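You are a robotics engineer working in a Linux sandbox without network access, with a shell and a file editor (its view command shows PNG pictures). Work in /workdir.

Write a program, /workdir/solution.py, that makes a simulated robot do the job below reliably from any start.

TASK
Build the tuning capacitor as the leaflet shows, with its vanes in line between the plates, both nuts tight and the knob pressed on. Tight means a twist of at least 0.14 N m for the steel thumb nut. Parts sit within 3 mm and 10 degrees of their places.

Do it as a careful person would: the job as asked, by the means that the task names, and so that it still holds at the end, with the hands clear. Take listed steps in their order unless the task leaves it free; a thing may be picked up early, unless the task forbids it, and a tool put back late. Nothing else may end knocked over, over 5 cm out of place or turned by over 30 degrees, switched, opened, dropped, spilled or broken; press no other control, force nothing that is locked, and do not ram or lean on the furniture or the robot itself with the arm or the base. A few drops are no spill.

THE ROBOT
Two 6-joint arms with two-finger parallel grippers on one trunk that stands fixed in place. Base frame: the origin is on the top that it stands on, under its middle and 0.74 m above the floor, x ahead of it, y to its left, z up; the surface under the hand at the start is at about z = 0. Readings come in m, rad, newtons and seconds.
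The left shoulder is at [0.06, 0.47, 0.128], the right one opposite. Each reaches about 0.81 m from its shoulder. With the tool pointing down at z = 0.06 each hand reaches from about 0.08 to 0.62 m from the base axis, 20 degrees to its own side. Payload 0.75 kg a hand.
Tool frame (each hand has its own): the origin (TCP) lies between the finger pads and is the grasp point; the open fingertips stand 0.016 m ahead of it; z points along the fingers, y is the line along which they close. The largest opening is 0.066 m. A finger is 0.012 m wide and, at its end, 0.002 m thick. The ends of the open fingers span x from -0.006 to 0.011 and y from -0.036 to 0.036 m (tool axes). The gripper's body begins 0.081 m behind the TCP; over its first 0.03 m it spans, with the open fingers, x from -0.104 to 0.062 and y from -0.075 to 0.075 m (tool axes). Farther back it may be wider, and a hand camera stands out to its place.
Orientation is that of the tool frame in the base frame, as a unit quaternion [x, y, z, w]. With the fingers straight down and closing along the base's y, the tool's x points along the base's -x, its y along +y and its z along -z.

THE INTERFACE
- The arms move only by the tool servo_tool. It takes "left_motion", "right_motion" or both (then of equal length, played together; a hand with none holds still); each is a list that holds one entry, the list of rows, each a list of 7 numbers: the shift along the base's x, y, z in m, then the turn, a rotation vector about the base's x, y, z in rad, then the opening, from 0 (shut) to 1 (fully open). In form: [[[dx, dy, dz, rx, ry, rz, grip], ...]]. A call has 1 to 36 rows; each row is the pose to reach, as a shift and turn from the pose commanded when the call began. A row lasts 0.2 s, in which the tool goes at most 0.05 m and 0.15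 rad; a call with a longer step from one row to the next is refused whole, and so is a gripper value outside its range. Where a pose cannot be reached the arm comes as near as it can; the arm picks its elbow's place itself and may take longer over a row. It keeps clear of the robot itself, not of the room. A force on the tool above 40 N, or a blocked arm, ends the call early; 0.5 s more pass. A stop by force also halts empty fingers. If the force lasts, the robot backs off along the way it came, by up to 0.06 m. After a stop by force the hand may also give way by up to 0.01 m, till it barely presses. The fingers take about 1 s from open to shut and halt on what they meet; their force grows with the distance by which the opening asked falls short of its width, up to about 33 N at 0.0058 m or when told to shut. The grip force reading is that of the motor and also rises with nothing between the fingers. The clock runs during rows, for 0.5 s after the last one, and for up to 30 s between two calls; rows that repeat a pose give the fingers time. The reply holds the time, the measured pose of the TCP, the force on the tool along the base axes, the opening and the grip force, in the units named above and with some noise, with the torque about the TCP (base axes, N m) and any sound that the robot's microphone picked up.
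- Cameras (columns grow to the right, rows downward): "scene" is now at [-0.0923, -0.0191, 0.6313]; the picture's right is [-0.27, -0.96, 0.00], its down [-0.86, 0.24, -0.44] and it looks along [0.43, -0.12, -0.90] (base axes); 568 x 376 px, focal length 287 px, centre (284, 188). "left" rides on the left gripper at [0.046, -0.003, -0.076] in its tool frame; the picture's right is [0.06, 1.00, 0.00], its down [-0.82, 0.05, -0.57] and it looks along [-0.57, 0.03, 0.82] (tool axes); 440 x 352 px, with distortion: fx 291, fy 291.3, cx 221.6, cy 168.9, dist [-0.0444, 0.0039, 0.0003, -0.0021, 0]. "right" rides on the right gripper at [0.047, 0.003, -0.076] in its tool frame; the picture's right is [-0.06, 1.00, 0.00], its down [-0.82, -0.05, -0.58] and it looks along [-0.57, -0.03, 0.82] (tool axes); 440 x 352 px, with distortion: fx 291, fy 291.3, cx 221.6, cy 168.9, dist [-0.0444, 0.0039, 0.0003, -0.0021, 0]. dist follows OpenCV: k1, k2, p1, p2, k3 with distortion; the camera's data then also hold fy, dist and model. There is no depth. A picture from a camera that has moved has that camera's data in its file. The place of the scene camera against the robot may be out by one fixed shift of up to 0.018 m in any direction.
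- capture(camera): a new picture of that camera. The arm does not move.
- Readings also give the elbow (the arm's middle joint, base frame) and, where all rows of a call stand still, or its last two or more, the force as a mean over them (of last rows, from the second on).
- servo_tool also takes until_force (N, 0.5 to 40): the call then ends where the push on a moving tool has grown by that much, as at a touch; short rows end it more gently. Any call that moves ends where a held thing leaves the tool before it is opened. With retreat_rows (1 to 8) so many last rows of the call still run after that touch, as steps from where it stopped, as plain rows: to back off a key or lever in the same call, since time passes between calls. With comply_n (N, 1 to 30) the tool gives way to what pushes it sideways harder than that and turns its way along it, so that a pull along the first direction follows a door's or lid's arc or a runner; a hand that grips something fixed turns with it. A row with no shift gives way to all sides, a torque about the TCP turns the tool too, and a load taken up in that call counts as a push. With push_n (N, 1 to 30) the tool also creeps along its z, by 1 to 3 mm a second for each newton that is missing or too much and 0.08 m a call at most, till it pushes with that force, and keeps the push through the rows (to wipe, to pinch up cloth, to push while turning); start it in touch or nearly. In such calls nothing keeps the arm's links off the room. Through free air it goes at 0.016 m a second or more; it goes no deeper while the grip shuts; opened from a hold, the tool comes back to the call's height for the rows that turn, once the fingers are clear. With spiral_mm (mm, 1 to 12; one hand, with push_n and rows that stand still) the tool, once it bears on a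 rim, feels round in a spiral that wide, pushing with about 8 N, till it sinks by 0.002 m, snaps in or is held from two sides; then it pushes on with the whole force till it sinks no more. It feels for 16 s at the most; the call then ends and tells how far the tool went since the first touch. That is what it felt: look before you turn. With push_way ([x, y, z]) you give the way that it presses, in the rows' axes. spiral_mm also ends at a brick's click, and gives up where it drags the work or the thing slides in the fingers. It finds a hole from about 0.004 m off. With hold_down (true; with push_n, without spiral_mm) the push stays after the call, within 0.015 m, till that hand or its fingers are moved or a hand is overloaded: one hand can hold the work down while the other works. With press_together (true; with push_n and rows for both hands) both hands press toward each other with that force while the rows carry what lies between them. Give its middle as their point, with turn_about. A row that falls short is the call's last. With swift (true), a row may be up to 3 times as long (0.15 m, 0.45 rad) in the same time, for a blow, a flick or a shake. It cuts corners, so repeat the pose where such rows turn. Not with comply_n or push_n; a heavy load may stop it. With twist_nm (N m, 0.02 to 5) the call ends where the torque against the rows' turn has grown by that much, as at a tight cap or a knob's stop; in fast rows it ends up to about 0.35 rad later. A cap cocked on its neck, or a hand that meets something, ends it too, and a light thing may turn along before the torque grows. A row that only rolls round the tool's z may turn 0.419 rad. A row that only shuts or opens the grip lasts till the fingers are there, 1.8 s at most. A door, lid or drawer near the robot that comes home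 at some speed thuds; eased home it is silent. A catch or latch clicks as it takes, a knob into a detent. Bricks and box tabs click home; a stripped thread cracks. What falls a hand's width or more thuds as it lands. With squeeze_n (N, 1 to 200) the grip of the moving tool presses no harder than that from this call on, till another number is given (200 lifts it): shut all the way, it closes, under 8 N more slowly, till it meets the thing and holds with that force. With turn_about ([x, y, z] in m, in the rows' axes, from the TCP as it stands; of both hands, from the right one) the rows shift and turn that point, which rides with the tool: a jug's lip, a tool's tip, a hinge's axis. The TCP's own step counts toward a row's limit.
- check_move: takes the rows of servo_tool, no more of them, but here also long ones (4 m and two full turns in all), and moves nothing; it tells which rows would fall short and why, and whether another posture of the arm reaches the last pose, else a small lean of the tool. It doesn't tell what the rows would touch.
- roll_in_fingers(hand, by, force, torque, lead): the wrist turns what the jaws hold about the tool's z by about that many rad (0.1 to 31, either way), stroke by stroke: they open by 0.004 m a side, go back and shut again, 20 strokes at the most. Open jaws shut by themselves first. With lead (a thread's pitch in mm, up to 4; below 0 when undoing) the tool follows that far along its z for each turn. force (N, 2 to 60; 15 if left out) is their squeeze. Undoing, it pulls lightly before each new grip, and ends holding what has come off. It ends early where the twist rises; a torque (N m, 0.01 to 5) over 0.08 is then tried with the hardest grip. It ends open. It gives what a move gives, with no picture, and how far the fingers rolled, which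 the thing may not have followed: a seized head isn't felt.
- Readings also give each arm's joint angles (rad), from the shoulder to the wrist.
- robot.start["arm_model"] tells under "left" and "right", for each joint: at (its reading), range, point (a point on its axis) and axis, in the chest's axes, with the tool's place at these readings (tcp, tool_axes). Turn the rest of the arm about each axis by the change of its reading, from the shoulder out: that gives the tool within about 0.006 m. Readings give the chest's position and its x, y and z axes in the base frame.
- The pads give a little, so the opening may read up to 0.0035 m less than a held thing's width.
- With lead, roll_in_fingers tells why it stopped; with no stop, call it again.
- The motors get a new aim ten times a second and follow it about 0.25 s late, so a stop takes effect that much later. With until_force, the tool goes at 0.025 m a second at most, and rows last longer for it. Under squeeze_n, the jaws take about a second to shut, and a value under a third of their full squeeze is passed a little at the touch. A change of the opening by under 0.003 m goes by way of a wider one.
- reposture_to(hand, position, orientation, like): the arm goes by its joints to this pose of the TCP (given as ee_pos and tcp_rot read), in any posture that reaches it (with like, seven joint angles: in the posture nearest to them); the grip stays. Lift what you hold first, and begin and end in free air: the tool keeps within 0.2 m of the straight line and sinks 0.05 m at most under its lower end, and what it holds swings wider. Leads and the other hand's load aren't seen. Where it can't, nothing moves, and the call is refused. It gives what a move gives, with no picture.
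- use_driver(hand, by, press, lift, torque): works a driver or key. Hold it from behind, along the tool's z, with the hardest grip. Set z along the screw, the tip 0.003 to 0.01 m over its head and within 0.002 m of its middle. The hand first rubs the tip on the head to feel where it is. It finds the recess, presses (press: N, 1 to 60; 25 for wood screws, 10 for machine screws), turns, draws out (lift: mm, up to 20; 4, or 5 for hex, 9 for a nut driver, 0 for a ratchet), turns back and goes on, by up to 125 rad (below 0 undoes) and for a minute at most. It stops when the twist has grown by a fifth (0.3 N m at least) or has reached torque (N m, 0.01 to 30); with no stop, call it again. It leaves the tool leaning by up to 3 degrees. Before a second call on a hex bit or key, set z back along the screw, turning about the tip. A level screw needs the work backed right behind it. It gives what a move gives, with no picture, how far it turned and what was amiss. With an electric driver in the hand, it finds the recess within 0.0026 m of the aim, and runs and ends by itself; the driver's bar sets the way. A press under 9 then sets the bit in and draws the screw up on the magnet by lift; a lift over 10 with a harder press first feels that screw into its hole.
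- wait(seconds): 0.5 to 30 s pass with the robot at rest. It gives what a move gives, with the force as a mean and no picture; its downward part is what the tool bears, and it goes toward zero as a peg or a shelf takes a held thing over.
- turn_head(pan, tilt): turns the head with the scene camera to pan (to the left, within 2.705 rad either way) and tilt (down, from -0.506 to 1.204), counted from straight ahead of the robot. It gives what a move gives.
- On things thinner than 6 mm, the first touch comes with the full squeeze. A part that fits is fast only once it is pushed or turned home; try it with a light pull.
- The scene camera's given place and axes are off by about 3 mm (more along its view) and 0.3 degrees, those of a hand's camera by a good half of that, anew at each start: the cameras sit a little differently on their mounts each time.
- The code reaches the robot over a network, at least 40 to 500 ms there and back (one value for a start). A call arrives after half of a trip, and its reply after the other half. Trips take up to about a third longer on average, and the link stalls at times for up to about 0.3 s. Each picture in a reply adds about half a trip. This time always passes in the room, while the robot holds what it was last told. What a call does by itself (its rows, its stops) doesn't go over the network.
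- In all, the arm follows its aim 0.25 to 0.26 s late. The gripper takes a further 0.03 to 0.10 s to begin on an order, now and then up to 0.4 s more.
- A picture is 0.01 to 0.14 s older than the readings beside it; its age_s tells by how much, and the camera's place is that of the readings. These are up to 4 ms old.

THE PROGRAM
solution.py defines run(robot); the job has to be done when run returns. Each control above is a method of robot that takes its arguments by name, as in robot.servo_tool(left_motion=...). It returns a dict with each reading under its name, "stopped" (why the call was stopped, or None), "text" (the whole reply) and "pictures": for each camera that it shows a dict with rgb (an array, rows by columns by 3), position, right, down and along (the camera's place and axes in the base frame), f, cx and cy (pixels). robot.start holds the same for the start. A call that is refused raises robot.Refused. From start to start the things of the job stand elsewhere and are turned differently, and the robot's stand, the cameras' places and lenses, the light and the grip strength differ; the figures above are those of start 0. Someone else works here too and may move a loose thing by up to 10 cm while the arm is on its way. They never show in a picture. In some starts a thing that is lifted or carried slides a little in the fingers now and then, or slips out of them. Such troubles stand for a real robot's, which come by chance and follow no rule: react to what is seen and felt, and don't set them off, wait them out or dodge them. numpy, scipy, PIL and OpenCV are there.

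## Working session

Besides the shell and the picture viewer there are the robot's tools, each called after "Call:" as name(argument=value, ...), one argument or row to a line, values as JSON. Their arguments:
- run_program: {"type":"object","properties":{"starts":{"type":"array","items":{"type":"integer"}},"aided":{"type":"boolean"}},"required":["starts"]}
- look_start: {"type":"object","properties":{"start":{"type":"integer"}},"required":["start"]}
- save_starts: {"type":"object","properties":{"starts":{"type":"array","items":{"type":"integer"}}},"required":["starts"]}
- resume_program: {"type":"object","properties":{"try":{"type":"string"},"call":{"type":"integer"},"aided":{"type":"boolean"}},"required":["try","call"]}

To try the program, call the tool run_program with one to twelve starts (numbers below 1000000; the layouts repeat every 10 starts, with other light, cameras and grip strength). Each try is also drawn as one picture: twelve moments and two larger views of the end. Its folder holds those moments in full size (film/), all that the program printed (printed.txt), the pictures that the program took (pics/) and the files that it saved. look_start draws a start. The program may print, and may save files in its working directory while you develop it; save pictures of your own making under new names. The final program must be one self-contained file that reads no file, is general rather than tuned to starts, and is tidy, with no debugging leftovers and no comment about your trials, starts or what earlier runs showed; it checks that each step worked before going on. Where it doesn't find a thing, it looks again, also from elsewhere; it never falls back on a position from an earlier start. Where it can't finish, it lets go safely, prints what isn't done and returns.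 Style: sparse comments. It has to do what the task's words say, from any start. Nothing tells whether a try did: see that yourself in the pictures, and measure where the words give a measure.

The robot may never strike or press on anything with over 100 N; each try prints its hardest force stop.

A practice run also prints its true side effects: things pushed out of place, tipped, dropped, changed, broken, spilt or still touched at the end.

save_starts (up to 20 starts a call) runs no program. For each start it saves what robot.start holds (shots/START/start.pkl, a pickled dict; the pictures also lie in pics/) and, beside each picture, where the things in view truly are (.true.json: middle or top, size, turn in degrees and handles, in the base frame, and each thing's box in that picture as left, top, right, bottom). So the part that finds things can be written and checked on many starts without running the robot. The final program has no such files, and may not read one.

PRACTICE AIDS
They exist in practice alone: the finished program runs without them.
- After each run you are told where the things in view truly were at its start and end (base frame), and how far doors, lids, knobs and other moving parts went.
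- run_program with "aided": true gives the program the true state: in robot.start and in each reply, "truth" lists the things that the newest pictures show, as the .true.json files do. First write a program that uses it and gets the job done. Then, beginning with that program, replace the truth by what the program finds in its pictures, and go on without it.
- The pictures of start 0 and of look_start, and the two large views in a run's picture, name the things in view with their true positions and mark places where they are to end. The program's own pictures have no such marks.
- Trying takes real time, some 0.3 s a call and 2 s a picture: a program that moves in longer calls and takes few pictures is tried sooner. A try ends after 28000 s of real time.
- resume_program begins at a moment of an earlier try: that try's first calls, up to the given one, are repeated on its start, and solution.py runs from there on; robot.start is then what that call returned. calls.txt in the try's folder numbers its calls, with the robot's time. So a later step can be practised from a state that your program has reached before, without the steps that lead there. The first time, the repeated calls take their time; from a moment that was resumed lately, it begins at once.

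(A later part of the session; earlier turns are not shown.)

```bash
cd /workdir; cat src/10_math.py src/20_vision.py
```

```text
"""Builds the tuning capacitor: shaft, plates, vanes, sleeves, end plate, nuts and knob."""
from functools import lru_cache
from itertools import islice

import cv2
import numpy as np
from scipy.optimize import differential_evolution
from scipy.spatial import ConvexHull
from scipy.spatial.transform import Rotation

MM = 1e-3
DEG = np.pi / 180


class Trouble(Exception):
    """A step went wrong and may be tried again."""


class Stuck(Exception):
    """The job cannot go on."""


def unit(v):
    return v / np.maximum(np.linalg.norm(v, axis=-1, keepdims=True), 1e-12)


def wrap(angle, period=2 * np.pi):
    return (angle + period / 2) % period - period / 2


def turn(vector):
    return cv2.Rodrigues(np.array(vector, float))[0]


def pose(R=np.eye(3), t=(0, 0, 0)):
    T = np.eye(4)
    T[:3, :3], T[:3, 3] = R, t
    return T


def shift(x=0.0, y=0.0, z=0.0):
    return pose(t=(x, y, z))


def spin(yaw):
    return pose(turn([0, 0, yaw]))


def pitch(angle):
    return pose(turn([0, angle, 0]))


def inv(T):
    return pose(T[:3, :3].T, -T[:3, :3].T @ T[:3, 3])


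def act(T, points):
    return np.asarray(points) @ T[:3, :3].T + T[:3, 3]


def exp6(x):
    return pose(turn(x[3:]), x[:3])


def log6(T):
    return np.r_[T[:3, 3], Rotation.from_matrix(T[:3, :3]).as_rotvec()]


def gap(A, B):
    """Shift and turn, in the base's axes, that lead from pose A to pose B."""
    return np.r_[B[:3, 3] - A[:3, 3], Rotation.from_matrix(B[:3, :3] @ A[:3, :3].T).as_rotvec()]


def yaw_of(T):
    return np.arctan2(T[1, 0], T[0, 0])


def tilt_of(T):
    return np.arccos(np.clip(T[2, 2], -1, 1))


def spread(xy, z, tilt, yaw):
    """Covariance of a pose in its own axes, from deviations in mm and degrees."""
    xy, tilt = np.broadcast_to(xy, 2), np.broadcast_to(tilt, 2)
    return np.diag(np.r_[xy * MM, z * MM, tilt * DEG, yaw * DEG] ** 2)


def adjoint(T):
    """Takes a small motion from a frame's own axes into those in which the frame has this pose."""
    R = T[:3, :3]
    return np.block([[R, np.cross(T[:3, 3], R.T).T], [np.zeros((3, 3)), R]])


def apart(A, B):
    return np.linalg.norm(A[:2, 3] - B[:2, 3])


DOWN = pitch(np.pi)


def pointing_down(x, y, z, yaw=0.0, lean=0.0):
    """A tool pose whose camera looks along the yaw."""
    return shift(x, y, z) @ spin(yaw) @ pitch(-lean) @ DOWN


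# ---------------------------------------------------------------- pictures and edge models

GREY = np.float32([0.33, 0.34, 0.33])


def contrast(D):
    grey = D @ GREY
    return np.sqrt(grey ** 2 + 3 * ((D - grey[..., None]) ** 2).sum(-1))


class View:
    """A picture with its lens, its camera's pose and a mask of what the robot does not hide."""

    def __init__(self, picture):
        self.rgb = np.ascontiguousarray(picture['rgb'])
        self.img = cv2.GaussianBlur(self.rgb.astype(np.float32), (0, 0), 0.6)
        self.h, self.w = self.rgb.shape[:2]
        self.f = np.array([picture['f'], picture.get('fy', picture['f'])])
        self.c = np.array([picture['cx'], picture['cy']]) - 0.5
        self.dist = np.array(picture.get('dist', np.zeros(5)), float)
        axes = np.c_[picture['right'], picture['down'], picture['along']]
        self.T = pose(Rotation.from_matrix(axes).as_matrix(), picture['position'])
        self.free = np.ones((self.h, self.w), np.uint8)
        self.balance = np.ones(3, np.float32)
        self.maps = None

    def px(self, P):
        z = np.maximum(P[..., 2], 1e-3)
        x, y = np.clip(P[..., 0] / z, -2, 2), np.clip(P[..., 1] / z, -2, 2)
        k1, k2, p1, p2, k3 = self.dist
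        r = x * x + y * y
        bent = [x * k + 2 * p1 * x * y + p2 * (r + 2 * x * x), y * k + p1 * (r + 2 * y * y) + 2 * p2 * x * y]
        return np.stack(bent, -1) * self.f + self.c

    def rays(self, uv):
        K = np.array([[self.f[0], 0, self.c[0]], [0, self.f[1], self.c[1]], [0, 0, 1]])
        n = cv2.undistortPoints(np.array(uv, float).reshape(-1, 1, 2), K, self.dist)[:, 0]
        return np.c_[n, np.ones(len(n))]

    def project(self, points):
        return self.px(act(inv(self.T), points))

    def on_level(self, uv, z):
        d = self.rays(uv) @ self.T[:3, :3].T
        return self.T[:3, 3] + d * ((z - self.T[2, 3]) / np.minimum(d[:, 2:], -1e-3))

    def sample(self, uv):
        uv = uv.astype(np.float32)
        return cv2.remap(self.img, uv[..., 0], uv[..., 1], cv2.INTER_CUBIC, borderMode=cv2.BORDER_REPLICATE)

    def sees(self, uv):
        u, v = np.rint(uv[..., 0]).astype(int), np.rint(uv[..., 1]).astype(int)
        inside = (u > 1) & (u < self.w - 2) & (v > 1) & (v < self.h - 2)
        return inside & (self.free[v.clip(0, self.h - 1), u.clip(0, self.w - 1)] > 0)

    def hide(self, points, margin):
        """Masks the hull of these points (camera axes)."""
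        hull = cv2.convexHull(np.rint(self.px(points)).astype(np.int32))
        cv2.fillConvexPoly(self.free, hull, 0)
        cv2.polylines(self.free, [hull], True, 0, 2 * margin + 1)
        self.maps = None

    def hide_solids(self, solids, margin):
        for solid, T in solids:
            corners = act(inv(self.T) @ T, solid.corners())
            if corners[:, 2].min() > 0.01:
                self.hide(corners, margin)

    def edge_maps(self):
        if self.maps is None:
            gx, gy = (cv2.Sobel(self.img, cv2.CV_32F, *k, scale=0.125) for k in ((1, 0), (0, 1)))
            slope = [contrast(gx * np.float32(np.cos(a)) + gy * np.float32(np.sin(a)))
                     for a in np.arange(8) * np.pi / 8]
            self.maps = []
            for k in range(8):
                m = (slope[k] - slope[k - 4]).clip(0)
                m = np.where(self.free > 0, m / (m + 5), 0.2).astype(np.float32)
                self.maps.append(np.pad(cv2.GaussianBlur(m, (0, 0), 1.0), 80, constant_values=0.2))
        return self.maps


def ring(x, y, r, n):
    a = (np.arange(n) + 0.5) * 2 * np.pi / n
    return np.c_[x + r * np.cos(a), y + r * np.sin(a)]


def box(a, b, x=0.0, y=0.0):
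    return [(x - a, y - b), (x + a, y - b), (x + a, y + b), (x - a, y + b)]


class Solid:
    """An upright convex prism (outline, anticlockwise) or cylinder (x, y, r), sizes in mm.

    use names the edges to look for: far top rim, crease of the top, base, sides, holes.
    """

    def __init__(self, shape, z0, z1, holes=(), use='tcbsh', step=2.5):
        self.shape = np.array(shape, float) * MM
        self.z0, self.z1, self.use, self.step = z0 * MM, z1 * MM, use, step * MM
        self.round = self.shape.ndim == 1
        self.poly = ring(*self.shape, 16) if self.round else self.shape
        self.out = unit((np.roll(self.poly, -1, 0) - self.poly)[:, ::-1] * [1, -1])
        self.rim = self.trace(self.shape)
        self.holes = [self.trace(np.array(h, float) * MM) for h in holes]
        self.normals = np.vstack([np.c_[self.out, np.zeros(len(self.out))], [0, 0, 1], [0, 0, -1]])
        self.offsets = np.r_[(self.out * self.poly).sum(1), self.z1, -self.z0]
        rim = self.rim[0][::2] if self.round else np.vstack([self.rim[0], self.poly])
        levels = np.linspace(self.z1, self.z0, int((self.z1 - self.z0) / 0.008) + 1)
        self.cloud = np.vstack([np.c_[rim, np.full(len(rim), z)] for z in levels])

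    def trace(self, shape):
        if shape.ndim == 1:
            p = ring(*shape, int(max(16, 2 * np.pi * shape[2] / self.step)))
            return p, unit(p - shape[:2])
        points, normals = [], []
        for a, b in zip(shape, np.roll(shape, -1, 0)):
            n = int(max(1, np.linalg.norm(b - a) / self.step + 0.37))
            points.append(a + (b - a) * ((np.arange(n) + 0.5) / n)[:, None])
            normals.append(np.tile(unit((b - a)[::-1] * [1, -1]), (n, 1)))
        return np.vstack(points), np.vstack(normals)

    def edges(self, eye):
        """Rows of point, tangent and whether that edge shows from the eye."""
        def level(p, n, z, on):
            return np.c_[p, np.full(len(p), z), -n[:, 1], n[:, 0], np.zeros(len(p)), on & np.ones(len(p), bool)]
        p, n = self.rim
        near = ((eye[:2] - p) * n).sum(1) > 0
        top, base = eye[2] > self.z1, eye[2] < self.z0
        rows = [level(p, n, self.z1, np.where(near, ('c' if top else 't') in self.use, top and 't' in self.use)),
                level(p, n, self.z0, (near | base) & ('b' in self.use))]
        rows += [level(p, n, self.z1, top and 'h' in self.use) for p, n in self.holes]
        if self.round:
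            d = eye[:2] - self.shape[:2]
            a = np.arctan2(d[1], d[0]) + np.array([-1, 1]) * np.arccos(min(1, self.shape[2] / np.linalg.norm(d)))
            sides, on = self.shape[:2] + self.shape[2] * np.c_[np.cos(a), np.sin(a)], np.ones(2, bool)
        else:
            facing = ((eye[:2] - self.poly) * self.out).sum(1) > 0
            sides, on = self.poly, facing != np.roll(facing, 1)
        k = int((self.z1 - self.z0) / self.step + 0.37)
        for z in self.z0 + (self.z1 - self.z0) * (np.arange(k) + 0.5) / max(k, 1):
            rows.append(np.c_[sides, np.tile([z, 0, 0, 1], (len(sides), 1)), on & ('s' in self.use)])
        return np.vstack(rows)

    def hides(self, P, eye, grow):
        a, b = P @ self.normals.T - self.offsets - grow, (eye - P) @ self.normals.T
        t = -a / np.where(np.abs(b) < 1e-12, 1e-12, b)
        return np.where(b < 0, t, 0).max(1).clip(0.005) < np.where(b >= 0, t, 1).min(1)

    def corners(self):
        return np.vstack([np.c_[self.poly, np.full(len(self.poly), z)] for z in (self.z0, self.z1)])


class Model:
    """Solids, each with its pose in the model's frame; blockers only hide edges."""

    def __init__(self, solids, blockers=()):
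        self.solids = [s if isinstance(s, tuple) else (s, np.eye(4)) for s in solids]
        self.blockers = list(blockers)

    def at(self, T):
        return [(s, T @ own) for s, own in self.solids]

    def behind(self, blockers, T=np.eye(4)):
        """The model with further blockers, given in a frame in which it has this pose."""
        return Model(self.solids, self.blockers + [(s, inv(T) @ own) for s, own in blockers])

    def edges(self, eye):
        rows, owner = [], []
        for i, (s, T) in enumerate(self.solids):
            e = s.edges(act(inv(T), eye))
            rows.append(np.c_[act(T, e[:, :3]), e[:, 3:6] @ T[:3, :3].T, e[:, 6]])
            owner += [i] * len(e)
        E, owner = np.vstack(rows), np.array(owner)
        for i, (s, T) in enumerate(self.solids + self.blockers):
            test = np.flatnonzero((E[:, 6] > 0) & (owner != i))
            back = inv(T)
            grow = 0.25 * MM if i < len(self.solids) else 1.2 * MM
            E[test[s.hides(act(back, E[test, :3]), act(back, eye), grow)], 6] = 0
        return E

    def corners(self):
        return np.vstack([act(T, s.corners()) for s, T in self.solids])


def shown_edges(model, T):
    E = model.edges(inv(T)[:3, 3])
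    return E[E[:, 6] > 0]


def across(view, T, E):
    """Pixels of edge points and the unit normals there; T takes the model into the camera's axes."""
    P = act(T, E[:, :3])
    uv = view.px(P)
    along = unit(view.px(P + 1e-4 * E[:, 3:6] @ T[:3, :3].T) - uv)
    return uv, along[:, ::-1] * [1, -1], view.sees(uv) & (P[:, 2] > 0.02)


def find_edges(view, uv, normal, reach):
    steps = np.arange(-reach - 1.5, reach + 1.51, 0.5)
    line = uv[:, None] + steps[None, :, None] * normal[:, None]
    colours = sum(view.sample(line + k * normal[:, None, ::-1] * [1, -1]) for k in (-1, 0, 1)) / 3
    M, steps = contrast(colours[:, 2:] - colours[:, :-2]), steps[1:-1]
    peak = np.zeros_like(M, bool)
    peak[:, 1:-1] = (M[:, 1:-1] >= M[:, :-2]) & (M[:, 1:-1] > M[:, 2:])
    merit = np.where(peak, np.sqrt(M) * np.exp(-0.5 * (steps / reach) ** 2), 0)
    i, k = merit.argmax(1).clip(1, len(steps) - 2), np.arange(len(uv))
    a, b, c = M[k, i - 1], M[k, i], M[k, i + 1]
    found = uv + (steps[i] + (0.25 * (a - c) / np.minimum(a - 2 * b + c, -1e-6)).clip(-1, 1))[:, None] * normal
    return found, ((merit[k, i] > 0) & (b > 2.0) & view.sees(found)) * np.minimum(1, b / 8)


class Fit:
    """Pose of a model in the camera's axes, its covariance, and how well the edges agree."""

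    def __init__(self, T, cov, score=0.0, count=0, cost=0.0):
        self.T, self.cov, self.score, self.count, self.cost = T, cov, score, count, cost
        self.merit = score * count / (count + 10) - 0.002 * cost


def fit(view, model, prior, cov, start=None, reaches=(4, 3, 2, 1.5)):
    T = prior if start is None else start
    W = np.linalg.inv(cov)
    nudges = [exp6(d) for d in 1e-5 * np.eye(6)]
    for reach in reaches:
        E = shown_edges(model, T)
        uv, normal, seen = across(view, T, E)
        if seen.sum() < 6:
            return Fit(prior, cov)
        P, normal = E[seen, :3], normal[seen]
        found, weight = find_edges(view, uv[seen], normal, reach)
        J = np.stack([((view.px(act(T @ d, P)) - uv[seen]) * normal).sum(1) / 1e-5 for d in nudges], 1)
        for _ in range(3):
            miss = ((found - view.px(act(T, P))) * normal).sum(1)
            u = weight / (1 + (miss / max(0.35, reach / 4)) ** 2) / (0.3 + len(P) / 400)
            H = (J.T * u) @ J + W
            T = T @ exp6(np.linalg.solve(H, J.T @ (u * miss) - W @ log6(inv(prior) @ T)))
    moved = log6(inv(prior) @ T)
    return Fit(T, np.linalg.inv(H), (weight * (np.abs(miss) < 0.8)).mean(), len(P), moved @ W @ moved)


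def slide(view, model, T, reach):
    """The shift in the picture, within reach, that suits the model's edges best, and its merit."""
    E = shown_edges(model, T)
    uv, normal, seen = across(view, T, E)
    if seen.sum() < 6:
        return uv[:1].reshape(-1, 2).sum(0), np.zeros(2), 0.0
    bins = np.rint(np.arctan2(normal[:, 1], normal[:, 0]) * 8 / np.pi).astype(int) % 8
    maps, total = view.edge_maps(), np.zeros((2 * reach + 1,) * 2, np.float32)
    for (x, y), k in zip(np.rint(uv[seen]).astype(int) + 80, bins[seen]):
        total += maps[k][y - reach:y + reach + 1, x - reach:x + reach + 1]
    y, x = np.unravel_index(total.argmax(), total.shape)
    return np.median(uv[seen], 0), np.array([x - reach, y - reach]), total.max() / (seen.sum() + 5)


def search(view, model, prior, cov, reach, trials=(np.eye(4),), keep=2):
    """Fits a model that may lie some pixels off the prior, or turned as in one of the trials."""
    starts = []
    for trial in trials:
        T = prior @ trial
        middle, step, merit = slide(view, model, T, reach)
        if merit > 0:
            P = act(T, shown_edges(model, T)[:, :3])
            anchor = act(inv(T), P[np.argmin(np.linalg.norm(view.px(P) - middle, axis=1))])
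            here = view.px(act(T, anchor))
            J = np.stack([(view.px(act(T @ exp6(d), anchor)) - here) / 1e-5 for d in 1e-5 * np.eye(6)], 1)
            starts.append((merit, T @ exp6(cov @ J.T @ np.linalg.solve(J @ cov @ J.T + 0.1 * np.eye(2), step))))
    starts = [T for _, T in sorted(starts, key=lambda s: -s[0])[:keep]]
    fits = [fit(view, model, prior, cov, T, (5, 3, 2, 1.5, 1.5)) for T in starts + [prior]]
    return max(fits, key=lambda found: found.merit)


def scan(view, model, yaws, z, centre, size, step):
    """The best places for a model that rests at this height in a square: rows of merit, x, y and yaw."""
    half, rim = int(size / 2 / step) + 1, int(np.linalg.norm(model.corners()[:, :2], axis=1).max() / step) + 2
    axis = np.arange(-half - rim, half + rim + 1) * step
    grid = np.stack(np.meshgrid(axis + centre[0], axis + centre[1], [0.0], indexing='ij'), -1)[:, :, 0]
    maps, pixels, warped = view.edge_maps(), {}, {}
    best, best_yaw = np.zeros((2, 2 * half + 1, 2 * half + 1), np.float32)
    for yaw in yaws:
        T = inv(view.T) @ shift(*centre, z) @ spin(yaw)
        E = shown_edges(model, T)
        E = E[::len(E) // 70 + 1]
        normal = across(view, T, E)[1]
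        bins = np.rint(np.arctan2(normal[:, 1], normal[:, 0]) * 8 / np.pi).astype(int) % 8
        total = np.zeros_like(best)
        for (i, j, level), k in zip(np.rint(act(spin(yaw), E[:, :3]) / step).astype(int).tolist(), bins):
            if level not in pixels:
                pixels[level] = (view.project(grid + [0, 0, z + level * step]) + 80).astype(np.float32)
            if (level, k) not in warped:
                warped[level, k] = cv2.remap(maps[k], pixels[level], None, cv2.INTER_LINEAR, borderValue=0.2)
            total += warped[level, k][rim + i:rim + i + 2 * half + 1, rim + j:rim + j + 2 * half + 1]
        total /= len(E)
        best_yaw[total > best] = yaw
        best = np.maximum(best, total)
    i, j = np.nonzero(best >= cv2.dilate(best, np.ones((9, 9), np.uint8)))
    rows = np.c_[best[i, j], grid[i + rim, j + rim, :2], best_yaw[i, j]]
    return rows[np.argsort(-rows[:, 0])[:3]]


def has_tint(view, colours, tint):
    """Which of a picture's colours have a hue and a saturation within these bounds."""
    hue, saturation, value = cv2.split(cv2.cvtColor(colours * view.balance / 255, cv2.COLOR_RGB2HSV))
    return (hue > tint[0]) & (hue < tint[1]) & (saturation > tint[2]) & (saturation < tint[3]) & (value > 0.08)


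def blobs(view, tint, z, least, most):
    """Where patches of this tint lie, if they are at height z and their area in square mm suits."""
    mask = cv2.morphologyEx(view.free * has_tint(view, view.img, tint), cv2.MORPH_CLOSE, np.ones((3, 3), np.uint8))
    if least > 100:
        mask = cv2.morphologyEx(mask, cv2.MORPH_OPEN, np.ones((2, 2), np.uint8))
    count, _, stats, middles = cv2.connectedComponentsWithStats(mask)
    if count < 2:
        return np.zeros((0, 3))
    places = view.on_level(middles[1:], z)
    area = stats[1:, 4] * (act(inv(view.T), places)[:, 2] / view.f[0] / MM) ** 2
    return places[(area > least) & (area < most)]


class Fingers:
    """Three edges of each finger, in the tool's axes."""
    LINES = [((8.2, 1.96, 16), (18.92, 25.29, -37.48), 25, 0.08, 0.9),
             ((4.97, -0.35, 16), (-4.99, 0.17, 16), 8, 0.2, 0.85),
             ((-1.6, -0.16, 16), (-23.8, 6.07, -45), 30, 0.05, 0.9)]
    HULLS = [[(7.6, 0, 16.5), (8.2, 2, 16.2), (-3, 0, 16.8), (19, 25.3, -37.5), (20, 5, -41), (-26, 6.7, -51),
              (-26, 60, -51), (10, 60, -45)],
             [(22, 6, -43), (22, 60, -43), (0, 7, -66), (0, 60, -66)]]

    def __init__(self, width):
        self.half = np.array([0, width / 2, 0])

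    def edges(self, eye):
        rows = []
        for side in ([1, 1, 1], [1, -1, 1]):
            for a, b, n, t0, t1 in self.LINES:
                a, b = np.array(a) * MM, np.array(b) * MM
                P = (a + (b - a) * np.linspace(t0, t1, n)[:, None] + self.half) * side
                rows.append(np.c_[P, np.tile(unit((b - a) * side), (n, 1)), np.ones(n)])
        return np.vstack(rows)

    def hulls(self):
        return [(np.array(h) * MM + self.half) * side for side in ([1, 1, 1], [1, -1, 1]) for h in self.HULLS]
```

```bash
cd /workdir; cat src/30_arm.py src/40_parts.py
```

```text
# ---------------------------------------------------------------- arms

JOINTS = [0, 1, 3, 4, 5, 6]
FRICTION = np.array([2.2, 16.0, 6.3, 2.5, 3.6, 2.0]) * 1e-3
GIVE = np.array([0.0, 7.1, 3.1, 0.0, 10.0, 0.0]) * 1e-3
SCATTER = np.array([1.0, 2.0, 3.0, 1.5, 2.5, 1.5]) * 1e-3
FULL_OPEN = 0.066
ELBOW_ROOM = 0.112
TIPS = shift(2 * MM, 0, 16.5 * MM)


class Chain:
    """Kinematics of one arm as its motors read it."""

    def __init__(self, model, chest):
        self.q0 = np.array(model['at'])[JOINTS]
        self.limits = np.array(model['range'])[JOINTS]
        self.points = act(chest, np.array(model['point'])[JOINTS])
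        self.axes = unit(np.array(model['axis'])[JOINTS]) @ chest[:3, :3].T
        self.tip = chest @ pose(Rotation.from_matrix(np.array(model['tool_axes']).T).as_matrix(), model['tcp'])
        self.handed = np.sign(self.axes[5] @ self.tip[:3, 2])

    def links(self, q):
        R, t, axes, points = np.eye(3), np.zeros(3), [], []
        for axis, point, angle in zip(self.axes, self.points, q - self.q0):
            axes.append(R @ axis)
            points.append(R @ point + t)
            E = turn(axis * angle)
            R, t = R @ E, t + R @ (point - E @ point)
        return pose(R, t) @ self.tip, np.array(axes), np.array(points)

    def forward(self, q):
        return self.links(q)[0]

    def command(self, q):
        """The pose to ask for so that the joints sag to these readings."""
        _, axes, points = self.links(q)
        upper, whole, fore = (np.cross(points[k] - points[j], axes[j])[2] for j, k in ((1, 2), (1, 4), (2, 4)))
        return self.forward(q - [0, 0.027 * whole + 0.028 * upper, 0.02 * fore, 0, 0, 0])

    def strain(self, q, force, torque):
        """How far the motors' aims lead their joints, for those joints whose torque tells it."""
        _, axes, points = self.links(q)
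        return -GIVE * np.r_[np.cross(axes[:3], points[4] - points[:3]) @ np.add(force, [0, 0, 1.4]), axes[3:] @ torque]

    def jacobian(self, q):
        T, axes, points = self.links(q)
        return T, np.vstack([np.cross(axes, T[:3, 3] - points).T, axes.T])

    def inverse(self, goal, q):
        q = np.array(q, float)
        for _ in range(30):
            T, J = self.jacobian(q)
            miss = gap(T, goal)
            if np.abs(miss).max() < 1e-5:
                return q
            step = np.linalg.solve(J.T @ J + 1e-6 * np.eye(6), J.T @ miss)
            q += step * min(1, 0.5 / np.abs(step).max())
        return None


class Arm:
    """One arm: its calibration, its camera, and moves that make up for the joints' friction."""

    def __init__(self, robot, side):
        self.robot, self.side = robot, side
        start = robot.start
        self.chain = Chain(start['arm_model'][side], pose(np.array(start['chest axes']).T, start['chest position']))
        self.shoulder = self.chain.points[1]
        self.take_over(start)
        self.grip = 1.0
        self.held = None
        self.balance = np.ones(3, np.float32)
        self.nominal = inv(self.chain.tip) @ View(start['pictures'][side]).T
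        self.mount, self.looks = self.nominal, 0
        self.hand = inv(self.nominal)
        self.errors = np.zeros(15)

    def read(self, reply):
        q = np.array(reply[self.side + '_joint angles'])[JOINTS]
        T, J = self.chain.jacobian(q)
        miss = np.array(reply[self.side + '_ee_pos']) - T[:3, 3]
        self.q = q + np.linalg.solve(9 * J[:3].T @ J[:3] + np.eye(6), 9 * J[:3].T @ miss)
        self.strain = self.chain.strain(self.q, reply[self.side + '_wrist_force'], reply[self.side + '_torque'])
        self.width, self.squeeze = reply[self.side + '_grip_width'], reply[self.side + '_gripper_force']
        self.push, self.twist = reply[self.side + '_wrist_force'][2], reply[self.side + '_torque'][2]
        self.reply = reply

    def take_over(self, reply):
        """Goes on from wherever a call of the robot's own has left the arm."""
        self.read(reply)
        self.aim = self.q + self.strain

    def bend(self, q, errors):
        """Joint offsets and sag under the arm's weight."""
        lever = self.chain.jacobian(q)[1][2]
        return errors[:6] + np.array([0, errors[6], errors[7], 0, errors[8], 0]) * lever

    def camera(self, q=None, errors=None):
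        q, errors = self.q if q is None else q, self.errors if errors is None else errors
        return self.chain.forward(q + self.bend(q, errors)) @ exp6(errors[9:]) @ self.mount

    def tool(self, q=None):
        return self.camera(q) @ self.hand

    def solve(self, tool, near=None):
        """Readings at which the tool truly has this pose, or None."""
        flange = tool @ inv(exp6(self.errors[9:]) @ self.mount @ self.hand)
        if near is None:
            away = tool[:3, 3] - self.shoulder
            heading = np.arctan2(away[1], away[0]) * np.sign(self.chain.axes[0, 2])
            roll = (np.arctan2(away[1], away[0]) - yaw_of(tool @ DOWN)) * np.sign(self.chain.axes[0, 2])
            seed = [heading, 0.3, 1.6, 0, 1.3, wrap(roll)]
        q = self.chain.inverse(flange, seed if near is None else near)
        if q is None:
            return None
        q = q - self.bend(q - self.errors[:6], self.errors)
        if near is None:
            q[5] = wrap(q[5])
        low, high = self.chain.limits.T
        return q if np.all((q > low + 0.05) & (q < high - 0.05)) and q[2] > 0.35 and q[4] > 0.45 else None

    def swing(self, q):
        """How far the elbow stands out sideways beyond the room that the robot is sure to have."""
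        return abs(self.chain.links(q)[2][2, 1]) - abs(self.shoulder[1]) - ELBOW_ROOM

    def joints(self, tool):
        q = self.solve(tool)
        return None if q is None or self.swing(q) > 0 else q

    def passing(self, tool, near=None):
        """Readings for this pose, or for one farther from the shoulder where the elbow would swing out."""
        q, outward = self.solve(tool, near), unit((tool[:3, 3] - self.shoulder) * [1, 1, 0])
        for _ in range(8):
            if q is None or self.swing(q) < 0.5 * MM:
                break
            tool = shift(*outward * self.swing(q)) @ tool
            q = self.solve(tool, q)
        return q

    def rows(self, aims):
        origin, rows, last = self.chain.command(self.aim), [], np.zeros(3)
        for aim in aims:
            way = gap(origin, self.chain.command(aim))
            last = min(way[3:], way[3:] - 2 * np.pi * unit(way[3:]), key=lambda r: np.linalg.norm(r - last))
            rows.append([*way[:3].tolist(), *last.tolist(), float(self.grip)])
        return rows

    def spaced(self, aims):
        """The aims, with more between them where a step is too long for one row."""
        poses, spaced = [self.chain.command(aim) for aim in [self.aim] + aims], []
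        for last, aim, way in zip([self.aim] + aims, aims, map(gap, poses, poses[1:])):
            count = int(max(np.linalg.norm(way[:3]) / 0.046, np.linalg.norm(way[3:]) / 0.142)) + 1
            spaced += list(np.linspace(last, aim, count + 1)[1:])
        return spaced

    def play(self, rows, aim, **options):
        self.read(self.robot.servo_tool(**{self.side + '_motion': [rows]}, **options))
        self.aim = aim
        if self.reply['stopped']:
            self.take_over(self.reply)
        return not self.reply['stopped']

    @property
    def wrist(self):
        return self.q[5] * self.chain.handed

    def roll(self, angle, step=0.4, **options):
        """Turns the tool about its z with the last joint alone."""
        axis = self.chain.command(self.aim)[:3, 2]
        angles = np.linspace(0, angle, int(abs(angle) / step) + 2)[1:]
        rows = [[0.0, 0.0, 0.0, *(axis * a).tolist(), float(self.grip)] for a in [*angles, angle, angle]]
        return self.play(rows, self.aim + [0, 0, 0, 0, 0, angle * self.chain.handed], **options)

    def bear(self, force):
        """Presses down with about this force, and with none sideways."""
        aim = self.q - GIVE * force * self.chain.jacobian(self.q)[1][2]
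        return self.play(self.rows([self.aim + t * (aim - self.aim) for t in (0.33, 0.67, 1, 1, 1)]), aim)

    def follow(self, path, grip=None, rest=0, contact=False, **options):
        """Plays a path of joint readings, each aim set beyond its joint's friction."""
        self.grip = self.grip if grip is None else float(np.clip(grip / FULL_OPEN, 0, 1))
        before, last, lead, aims = self.q, self.q, np.zeros(6), []
        for q in path:
            moving = np.abs(q - last) > np.where(lead == 0, 0.5 * SCATTER, np.where((q - last) * lead > 0, 0, SCATTER))
            lead = np.where(moving, np.sign(q - last) * FRICTION, lead)
            aims = aims or [before + lead]
            last = np.where(moving, q, last)
            aims.append(last + lead)
        aims = aims or [self.aim if contact else before]
        aims = self.spaced(aims) + aims[-1:] * rest
        for first in range(0, len(aims), 36):
            chunk = aims[first:first + 36]
            if not self.play(self.rows(chunk), chunk[-1], **options):
                return False
        if not contact and np.abs(self.q - last).max() > 0.08:
            self.take_over(self.reply)
            return False
        if contact and path and self.push < 9:
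            self.aim = self.aim + 0.35 * (GIVE > 0) * (self.q + self.strain - self.aim).clip(-0.01, 0.01)
        if not contact:
            sliding = (lead != 0) & ((GIVE == 0) | (self.strain * lead > 0.6 * lead ** 2))
            late = np.where(sliding, self.q - last, (GIVE > 0) * (self.q + self.strain - self.aim))
            usual = late.clip(-3 * SCATTER, 3 * SCATTER)
            trust = min(0.9, 0.3 + np.linalg.norm((last - before)[:5]))
            self.aim = self.aim + trust * usual + 0.8 * (late - usual)
        return True

    def can(self, path):
        """Whether the robot would follow this path without falling short."""
        picks = np.linspace(0, len(path) - 1, min(len(path), 30)).round().astype(int)
        rows = self.rows([path[i] for i in picks])
        return 'short' not in self.robot.check_move(**{self.side + '_motion': [rows]})['text']

    def line(self, goal, speed=0.2, start=None):
        """Joint path along which the tool goes straight to the goal and eases in."""
        start = self.q if start is None else start
        here = self.tool(start)
        way = gap(here, goal)
        end = self.passing(goal, start if np.linalg.norm(way[3:]) < 0.5 and np.linalg.norm(way[:3]) < 0.1 else None)
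        if end is None:
            raise Trouble(f'the {self.side} arm cannot reach {goal[:3, 3].round(3)}')
        rows = max(np.linalg.norm(way[:3]) / min(0.032, 0.2 * speed), np.linalg.norm(way[3:]) / 0.11,
                   np.abs(end - start).max() / 0.11)
        steps = np.r_[0.5, np.ones(int(rows)), 0.5, 0.25] if rows > 0.6 else np.array([0.7, 0.3])
        path = []
        for t in np.cumsum(steps) / steps.sum():
            guess = start + t * (end - start)
            q = self.passing(pose(self.tool(guess)[:3, :3], here[:3, 3] + t * way[:3]), guess)
            path.append(guess if q is None else q)
        if np.abs(np.diff([start] + path, axis=0)).max() > 0.4:
            raise Trouble(f'the {self.side} arm has no smooth way to {goal[:3, 3].round(3)}')
        return path

    def route(self, goals, speed=0.2):
        path = []
        for goal in goals:
            path += self.line(goal, speed, path[-1] if path else None)
        return path

    def move(self, *goals, speed=0.2, **options):
        return self.follow(self.route(goals, speed), **options)

    def miss(self, goal, points):
        """The largest sideways miss among these points of the tool."""
        return np.linalg.norm((act(self.tool(), points) - act(goal, points))[:, :2], axis=1).max()

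    def settle(self, goal, points, within, tries=5):
        for _ in range(tries):
            if self.miss(goal, points) < within and abs(self.tool()[2, 3] - goal[2, 3]) < 1.5 * MM:
                break
            self.move(goal, speed=0.06)

    def jaws(self, width, **options):
        self.follow([], grip=width, contact=True, **options)

    def look(self):
        view = View(self.robot.capture(camera=self.side)['pictures'][self.side])
        view.arm, view.width, view.balance = self, self.width, self.balance
        self.looks += 1
        change = log6(inv(self.nominal) @ inv(self.chain.forward(self.q)) @ view.T)
        if np.abs(change).max() < 4e-3:
            self.nominal = self.nominal @ exp6(change / self.looks)
        q = self.chain.inverse(view.T @ inv(self.nominal), self.q)
        view.q = self.q = self.q if q is None else q
        view.T = self.camera(view.q)
        for hull in Fingers(self.width).hulls():
            view.hide(act(self.hand, hull), 3)
        return view

    def find_fingers(self, view):
        view.free[:] = 1
        view.maps = None
        trials = [shift(x * MM, 0, z * MM) for x in range(-8, 9, 4) for z in range(-9, 10, 3)]
        found = search(view, Fingers(view.width), inv(self.nominal), spread(2.5, 3, 0.15, 0.15), 24, trials, 10)
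        if found.score > 0.8:
            self.hand, self.mount = found.T, inv(found.T)
        return found.score > 0.8


def hand_hulls(width):
    """Convex pieces of the hand, in the tool's axes."""
    def slab(x0, x1, y0, y1, z):
        return [(x, y, z) for x in (x0, x1) for y in (y0, y1)]
    h = width / 2 / MM
    finger = np.array(slab(-3.5, 8, h, h + 2.2, 16.5) + slab(-28, 24, h + 5, h + 27, -42)
                      + slab(-30, 28, h + 6, h + 29, -58) + slab(-23, 20, h + 6, h + 29, -80))
    boxes = [(-28, 24, 78, -77, -110), (20, 62, 9, -73, -96), (-40, 30, 36, -86, -200), (-116, -40, 33, -95, -150)]
    pieces = [finger, finger * [1, -1, 1]] + [slab(a, b, -y, y, z0) + slab(a, b, -y, y, z1) for a, b, y, z0, z1 in boxes]
    return [np.array(p) * MM for p in pieces]


@lru_cache(maxsize=None)
def hand_shape(millimetres):
    hulls = hand_hulls(millimetres * MM)
    return np.vstack(hulls), [np.unique(ConvexHull(h).equations.round(6), axis=0) for h in hulls]


class Room:
    """Known obstacles, as solids with their poses."""

    def __init__(self, solids):
        self.solids = [(s, inv(T)) for s, T in solids]
        self.cloud = np.vstack([act(T, s.cloud) for s, T in solids])
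        self.known = {}

    def clearance(self, tool, width):
        corners, pieces = hand_shape(round(width / MM))
        corners = act(tool, corners)
        least = min(0.03, corners[:, 2].min())
        for s, back in self.solids:
            least = min(least, (act(back, corners) @ s.normals.T - s.offsets).max(1).min())
        cloud = act(inv(tool), self.cloud[self.cloud[:, 2] > corners[:, 2].min() - 0.03])
        cloud = cloud[np.linalg.norm(cloud[:, :2], axis=1) < 0.2]
        for planes in pieces if len(cloud) else ():
            least = min(least, (cloud @ planes[:, :3].T + planes[:, 3]).max(1).min())
        return least


# ---------------------------------------------------------------- the parts (sizes in mm, z from the underside)

class Kind:
    """A sort of part: its shape, the turn after which it looks alike, and where the fingers take it."""

    def __init__(self, name, solids, period=0.0, width=0, tips=0, grips=None, raised=(0,), extra=(), tint=None):
        self.name, self.period, self.width, self.tint = name, period, width * MM, tint
        self.upright, self.rest = self, np.eye(4)
        self.model = Model(solids)
        self.standing = Model(list(solids) + list(extra))
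        corners = self.standing.corners()
        self.radius, self.height = np.linalg.norm(corners[:, :2], axis=1).max(), corners[:, 2].max()
        self.middle = self.model.corners().mean(0)
        self.flat = self.radius > 2 * self.height
        self.raised = [z * MM for z in raised]
        grips = grips or [(0, 0, yaw, lean) for lean in (0, 20, -20) for yaw in np.arange(24) * 15]
        self.grips = [pointing_down(x * MM, y * MM, tips * MM, yaw * DEG, lean * DEG) @ inv(TIPS)
                      for x, y, yaw, lean in grips]

    def yaws(self, step):
        count = int(self.period * self.radius / step) + 1
        return np.arange(count) * self.period / count


def mirrored(half):
    return [(x, -y) for x, y in half] + half[::-1]


BRASS, COPPER, WOOD, STEEL = (33, 58, 0.47, 1.0), (12, 31, 0.4, 0.9), (26, 36, 0.3, 0.56), (-1, 361, -1, 0.22)
POSTS = [(11, 56), (11, -56)]
BUSH = (-17, 0)
FOOT_BODY = [Solid(box(55, 85), 0, 14, use='tc', step=4), Solid((*BUSH, 11.8), 14, 27.8, [(*BUSH, 4.4)], step=2)]
FOOT_BODY += [Solid((*p, 8.4), 14, 27.9, step=2) for p in POSTS]
RODS = [Solid((*p, 2.85), 28, 113.6, use='s', step=3) for p in POSTS]
RODS += [Solid((*p, 2.0), 113.6, 114.6, use='t') for p in POSTS]
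FOOT = Kind('foot', FOOT_BODY, 2 * np.pi, extra=RODS)
BOARD = Kind('board', [Solid(box(160, 290), 0, 9, use='tcb', step=12)], np.pi)
LEAFLET = Kind('leaflet', [(Solid(box(147, 210, 147), -12, 0, use='tc', step=10), shift(z=6 * MM) @ pitch(-60.2 * DEG))])
MAST = Model([Solid((0, 0, 47), 0, 55, step=5), Solid((0, 0, 33), 55, 115, step=5),
              (Solid((0, 0, 21), 0, 280, step=5), shift(z=0.1) @ pitch(-18 * DEG))])

HOLDER = Solid((0, 0, 11.9), 0, 21.2, use='cs')
SHAFT = Kind('shaft', [Solid((0, 0, 8.9), 21.5, 30.5, use='tcs', step=2), Solid(box(3.95, 3.95), 30.5, 76, use='s'),
                       Solid((0, 0, 3.75), 76, 116.2, use='s'), Solid((0, 0, 2.7), 116.2, 118, use='t'),
                       Solid((0, 0, 3.8), 0, 21.5, use='s')],
             np.pi / 2, 8, 60, [(0, 0, yaw, 0) for yaw in (0, 90, 180, 270)],
             extra=[HOLDER], tint=WOOD)
PLATE = Kind('plate', [Solid(mirrored([(-15, 66), (10, 66), (28, 42)]), 0, 2, [(0, 56, 3.3), (0, -56, 3.3)], 'tch', 3)],
             2 * np.pi, 43, -3, [(6.5, 36, -90, 5), (6.5, -36, 90, 5), (6.5, 36, 90, 0), (6.5, -36, -90, 0)], (10, 0))
END_PLATE = Kind('end plate', [Solid(mirrored([(-39, 12), (-8, 68), (19, 68)]), 0, 6,
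                                     [(0, 56, 4.1), (0, -56, 4.1), (-28, 0, 4.1)], 'tch', 3)],
                 2 * np.pi, 58, -2, [(-10, 0, 90, 0), (-10, 0, -90, 0)], (10, 0))
VANE = Kind('vane', [Solid([(45.8 * np.sin(a), -45.8 * np.cos(a)) for a in np.linspace(0, np.pi, 25)], 0, 2, (), 'tc', 4),
                     Solid((0, 0, 9.8), 2, 16, [box(4.4, 4.4)], 'tcsh', 2)], 2 * np.pi, 20, 5)
SLEEVE_BODY = Solid((0, 0, 6.85), 0, 13.9, [(0, 0, 3.7)], step=1.6)
SLEEVE = Kind('sleeve', [SLEEVE_BODY], 0, 14, 4, tint=BRASS)
NUT_BODY = Solid((0, 0, 10.6), 0, 14, [(0, 0, 3.6)], 'tcsh', 2)
NUT = Kind('nut', [NUT_BODY], 0, 22, 4)
NUT.grips = [grip @ shift(TIPS[0, 3]) for grip in NUT.grips]
KNOB = Kind('knob', [Solid((0, 0, 17.7), 0, 19.8, use='tsb', step=3), Solid((0, 0, 9.9), 22.5, 22.6, use='tc', step=2)],
            0, 36, 5)


def on_its_side(kind, solids, along, height, droop=0.0, tint=None):
    """A round part that has fallen over; its axes begin under the place where the fingers take it."""
    rest = shift(z=height * MM) @ pitch((90 + droop) * DEG) @ shift(z=-along * MM)
    lying = Kind('lying ' + kind.name, [(solid, rest) for solid in solids], np.pi * (1 + (droop > 0)), kind.width / MM,
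                 tint=tint)
    lying.grips = [pointing_down(0, 0, height * MM, yaw, lean * DEG) @ shift(z=2.5 * MM) @ inv(TIPS)
                   for lean in (0, 45, 32, -22, -35) for yaw in (0, np.pi)]
    lying.upright, lying.rest = kind, rest
    return lying


LYING = {SLEEVE: on_its_side(SLEEVE, [SLEEVE_BODY], 6.95, 6.85, tint=BRASS),
         NUT: on_its_side(NUT, [NUT_BODY], 7, 10.6),
         SHAFT: on_its_side(SHAFT, [Solid((0, 0, 8.9), 21.5, 30.5, step=2), Solid((0, 0, 4.6), 30.5, 76, use='s'),
                                    Solid((0, 0, 3.75), 76, 117, use='ts'), Solid((0, 0, 3.8), 0, 21.5, use='bs')],
                            66, 6.8, 3.4)}
FALLEN_SHAFT = LYING[SHAFT]
FALLEN_SHAFT.grips += [FALLEN_SHAFT.rest @ shift(z=along * MM) @ spin(roll * DEG) @ inv(FALLEN_SHAFT.rest) @ grip
                       for along in (0, -20, 20) for roll in (0, -16, 16) if along or roll
                       for grip in FALLEN_SHAFT.grips[:2]]


class ShaftShape:
    """Matches a fallen shaft as a patch of steel against its ground, since its highlights mislead edge fits.

    A placing is the x and y of the place where the fingers take it, its yaw, and how far its top end dips.
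    """
    PROFILE = np.array([(-66, 3.8), (-45, 3.8), (-44, 8.9), (-35, 8.9), (-34, 4.9), (10, 4.9), (11, 3.6), (51, 3.6)]) * MM
    STATIONS = np.array([-66, -55, -44, -35, -22, -11, 0, 10, 24, 38, 51]) * MM

    def __init__(self, views, ground):
        self.views, self.ground = views, ground
        along, aside = (axis.ravel() * MM for axis in np.meshgrid(np.arange(-71, 57, 2), np.arange(-12, 12.1, 1.5)))
        out = np.abs(aside) - np.interp(along, *self.PROFILE.T, left=-MM, right=-MM)
        near = out < 5.2 * MM
        self.points, inside = np.c_[along, aside][near], out[near] < 0
        self.weights = np.where(inside, 1 / inside.sum(), -1 / (~inside).sum())
        self.maps = [self.steel(view) for view in views]

    def steel(self, view):
        """Steel is brighter than the board, and less yellow than the table."""
        colours, grey = view.img * view.balance, (view.img @ GREY).clip(1)
        brighter = grey / (cv2.medianBlur(view.rgb, 61) @ GREY).clip(1)
        yellow = (colours[..., 0] - colours[..., 2]) / grey
        pixels = np.stack(np.meshgrid(np.arange(view.w), np.arange(view.h)), -1).reshape(-1, 2)
        on_board = self.ground(view.on_level(pixels, BOARD.height)).reshape(grey.shape) > 0
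        table = np.median(np.r_[yellow[~on_board & (view.free > 0) & (yellow > 0.08) & (yellow < 0.3)], 0.15])
        share = np.where(on_board, (brighter - 0.92) / 0.2, (0.85 - yellow / table) / 0.4).clip(0, 1)
        return np.float32(np.where(view.free > 0, share * has_tint(view, view.img, STEEL), 0.3))

    def axes(self, x, y, yaw, dip):
        along = np.c_[np.cos(yaw) * np.cos(dip), np.sin(yaw) * np.cos(dip), -np.sin(dip)]
        line = np.c_[x, y, 0 * x][:, None] + self.STATIONS[:, None] * along[:, None]
        under = self.ground(line.reshape(-1, 3)).reshape(len(x), -1) + np.interp(self.STATIONS, *self.PROFILE.T)
        return np.c_[x, y, (under - line[..., 2]).max(1)], along

    def merit(self, placings, stride=1):
        """How well each placing covers steel and nothing else; of two alike, the one that lies lower wins."""
        origin, along = self.axes(*placings)
        total = 0
        for view, steel in zip(self.views, self.maps):
            aside = unit(np.cross(along, origin - view.T[:3, 3]))
            uv = np.float32(view.project(origin[:, None] + self.points[::stride] @ np.stack([along, aside], 1)))
            total += cv2.remap(steel, uv, None, cv2.INTER_LINEAR, borderValue=0.3) @ self.weights[::stride] * stride
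        return total / len(self.views) - 1.2 * (origin[:, 2] - 0.012 * along[:, 2] - 0.016)

    def find(self, centre, radius):
        """The pose of the fallen shaft within a square, and how well it matches."""
        low, high = np.r_[centre - radius, -4.0, -0.4], np.r_[centre + radius, 4.0, 0.4]
        tries = np.random.default_rng(0).uniform(low, high, (50000, 4))
        merits = np.concatenate([self.merit(some.T, 7) for some in np.split(tries, 25)])
        found = []
        for start in tries[np.argsort(-merits)[:3]]:
            for back in (0, np.pi):
                middle = np.r_[start[:2], start[2] + back, 0]
                span = np.array([0.04, 0.04, 0.25, 0.4])
                found.append(differential_evolution(lambda placings: -self.merit(placings), np.c_[middle - span, middle + span],
                                                    maxiter=60, seed=0, polish=False, updating='deferred', vectorized=True))
        best = min(found, key=lambda result: result.fun)
        origin = self.axes(*best.x[:, None])[0][0]
        T = shift(*origin) @ spin(best.x[2]) @ pitch(np.pi / 2 + best.x[3]) @ shift(z=self.STATIONS[0])
        return T @ inv(FALLEN_SHAFT.rest), -best.fun


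class Seat:
    """A part's place in the foot's axes.

    entries are the heights at which its holes meet a rod; below stop it goes only by being turned or pressed.
    """

    def __init__(self, kind, xy, z, entries, holes=((0, 0),), stop=0):
        self.kind, self.entries, self.stop = kind, [entry * MM for entry in entries], stop * MM
        self.T = shift(xy[0] * MM, xy[1] * MM, z * MM)
        self.holes = np.array([(x, y, 0) for x, y in holes]) * MM

    def turns(self):
        period = self.kind.period or 15 * DEG
        return [self.T @ spin(yaw) for yaw in np.arange(0, 2 * np.pi - 0.01, period)]


def seats():
    """The leaflet's steps in their order."""
    pair = [(0, 56), (0, -56)]
    steps = [Seat(SHAFT, BUSH, 6.5, [28])]
    for level in range(4):
        z = 29.2 + 16 * level
        steps.append(Seat(PLATE, (11, 0), z, [115], pair))
        if level < 3:
            steps.append(Seat(VANE, BUSH, z + 8, [124.5, 82.5]))
        steps += [Seat(SLEEVE, post, z + 1.7, [115]) for post in POSTS]
    steps.append(Seat(END_PLATE, (11, 0), 93.2, [124.5, 115], pair + [(-28, 0)]))
    return steps + [Seat(NUT, post, 99.2, [115], stop=105) for post in POSTS] + [Seat(KNOB, BUSH, 107, [124.5], stop=109)]
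```

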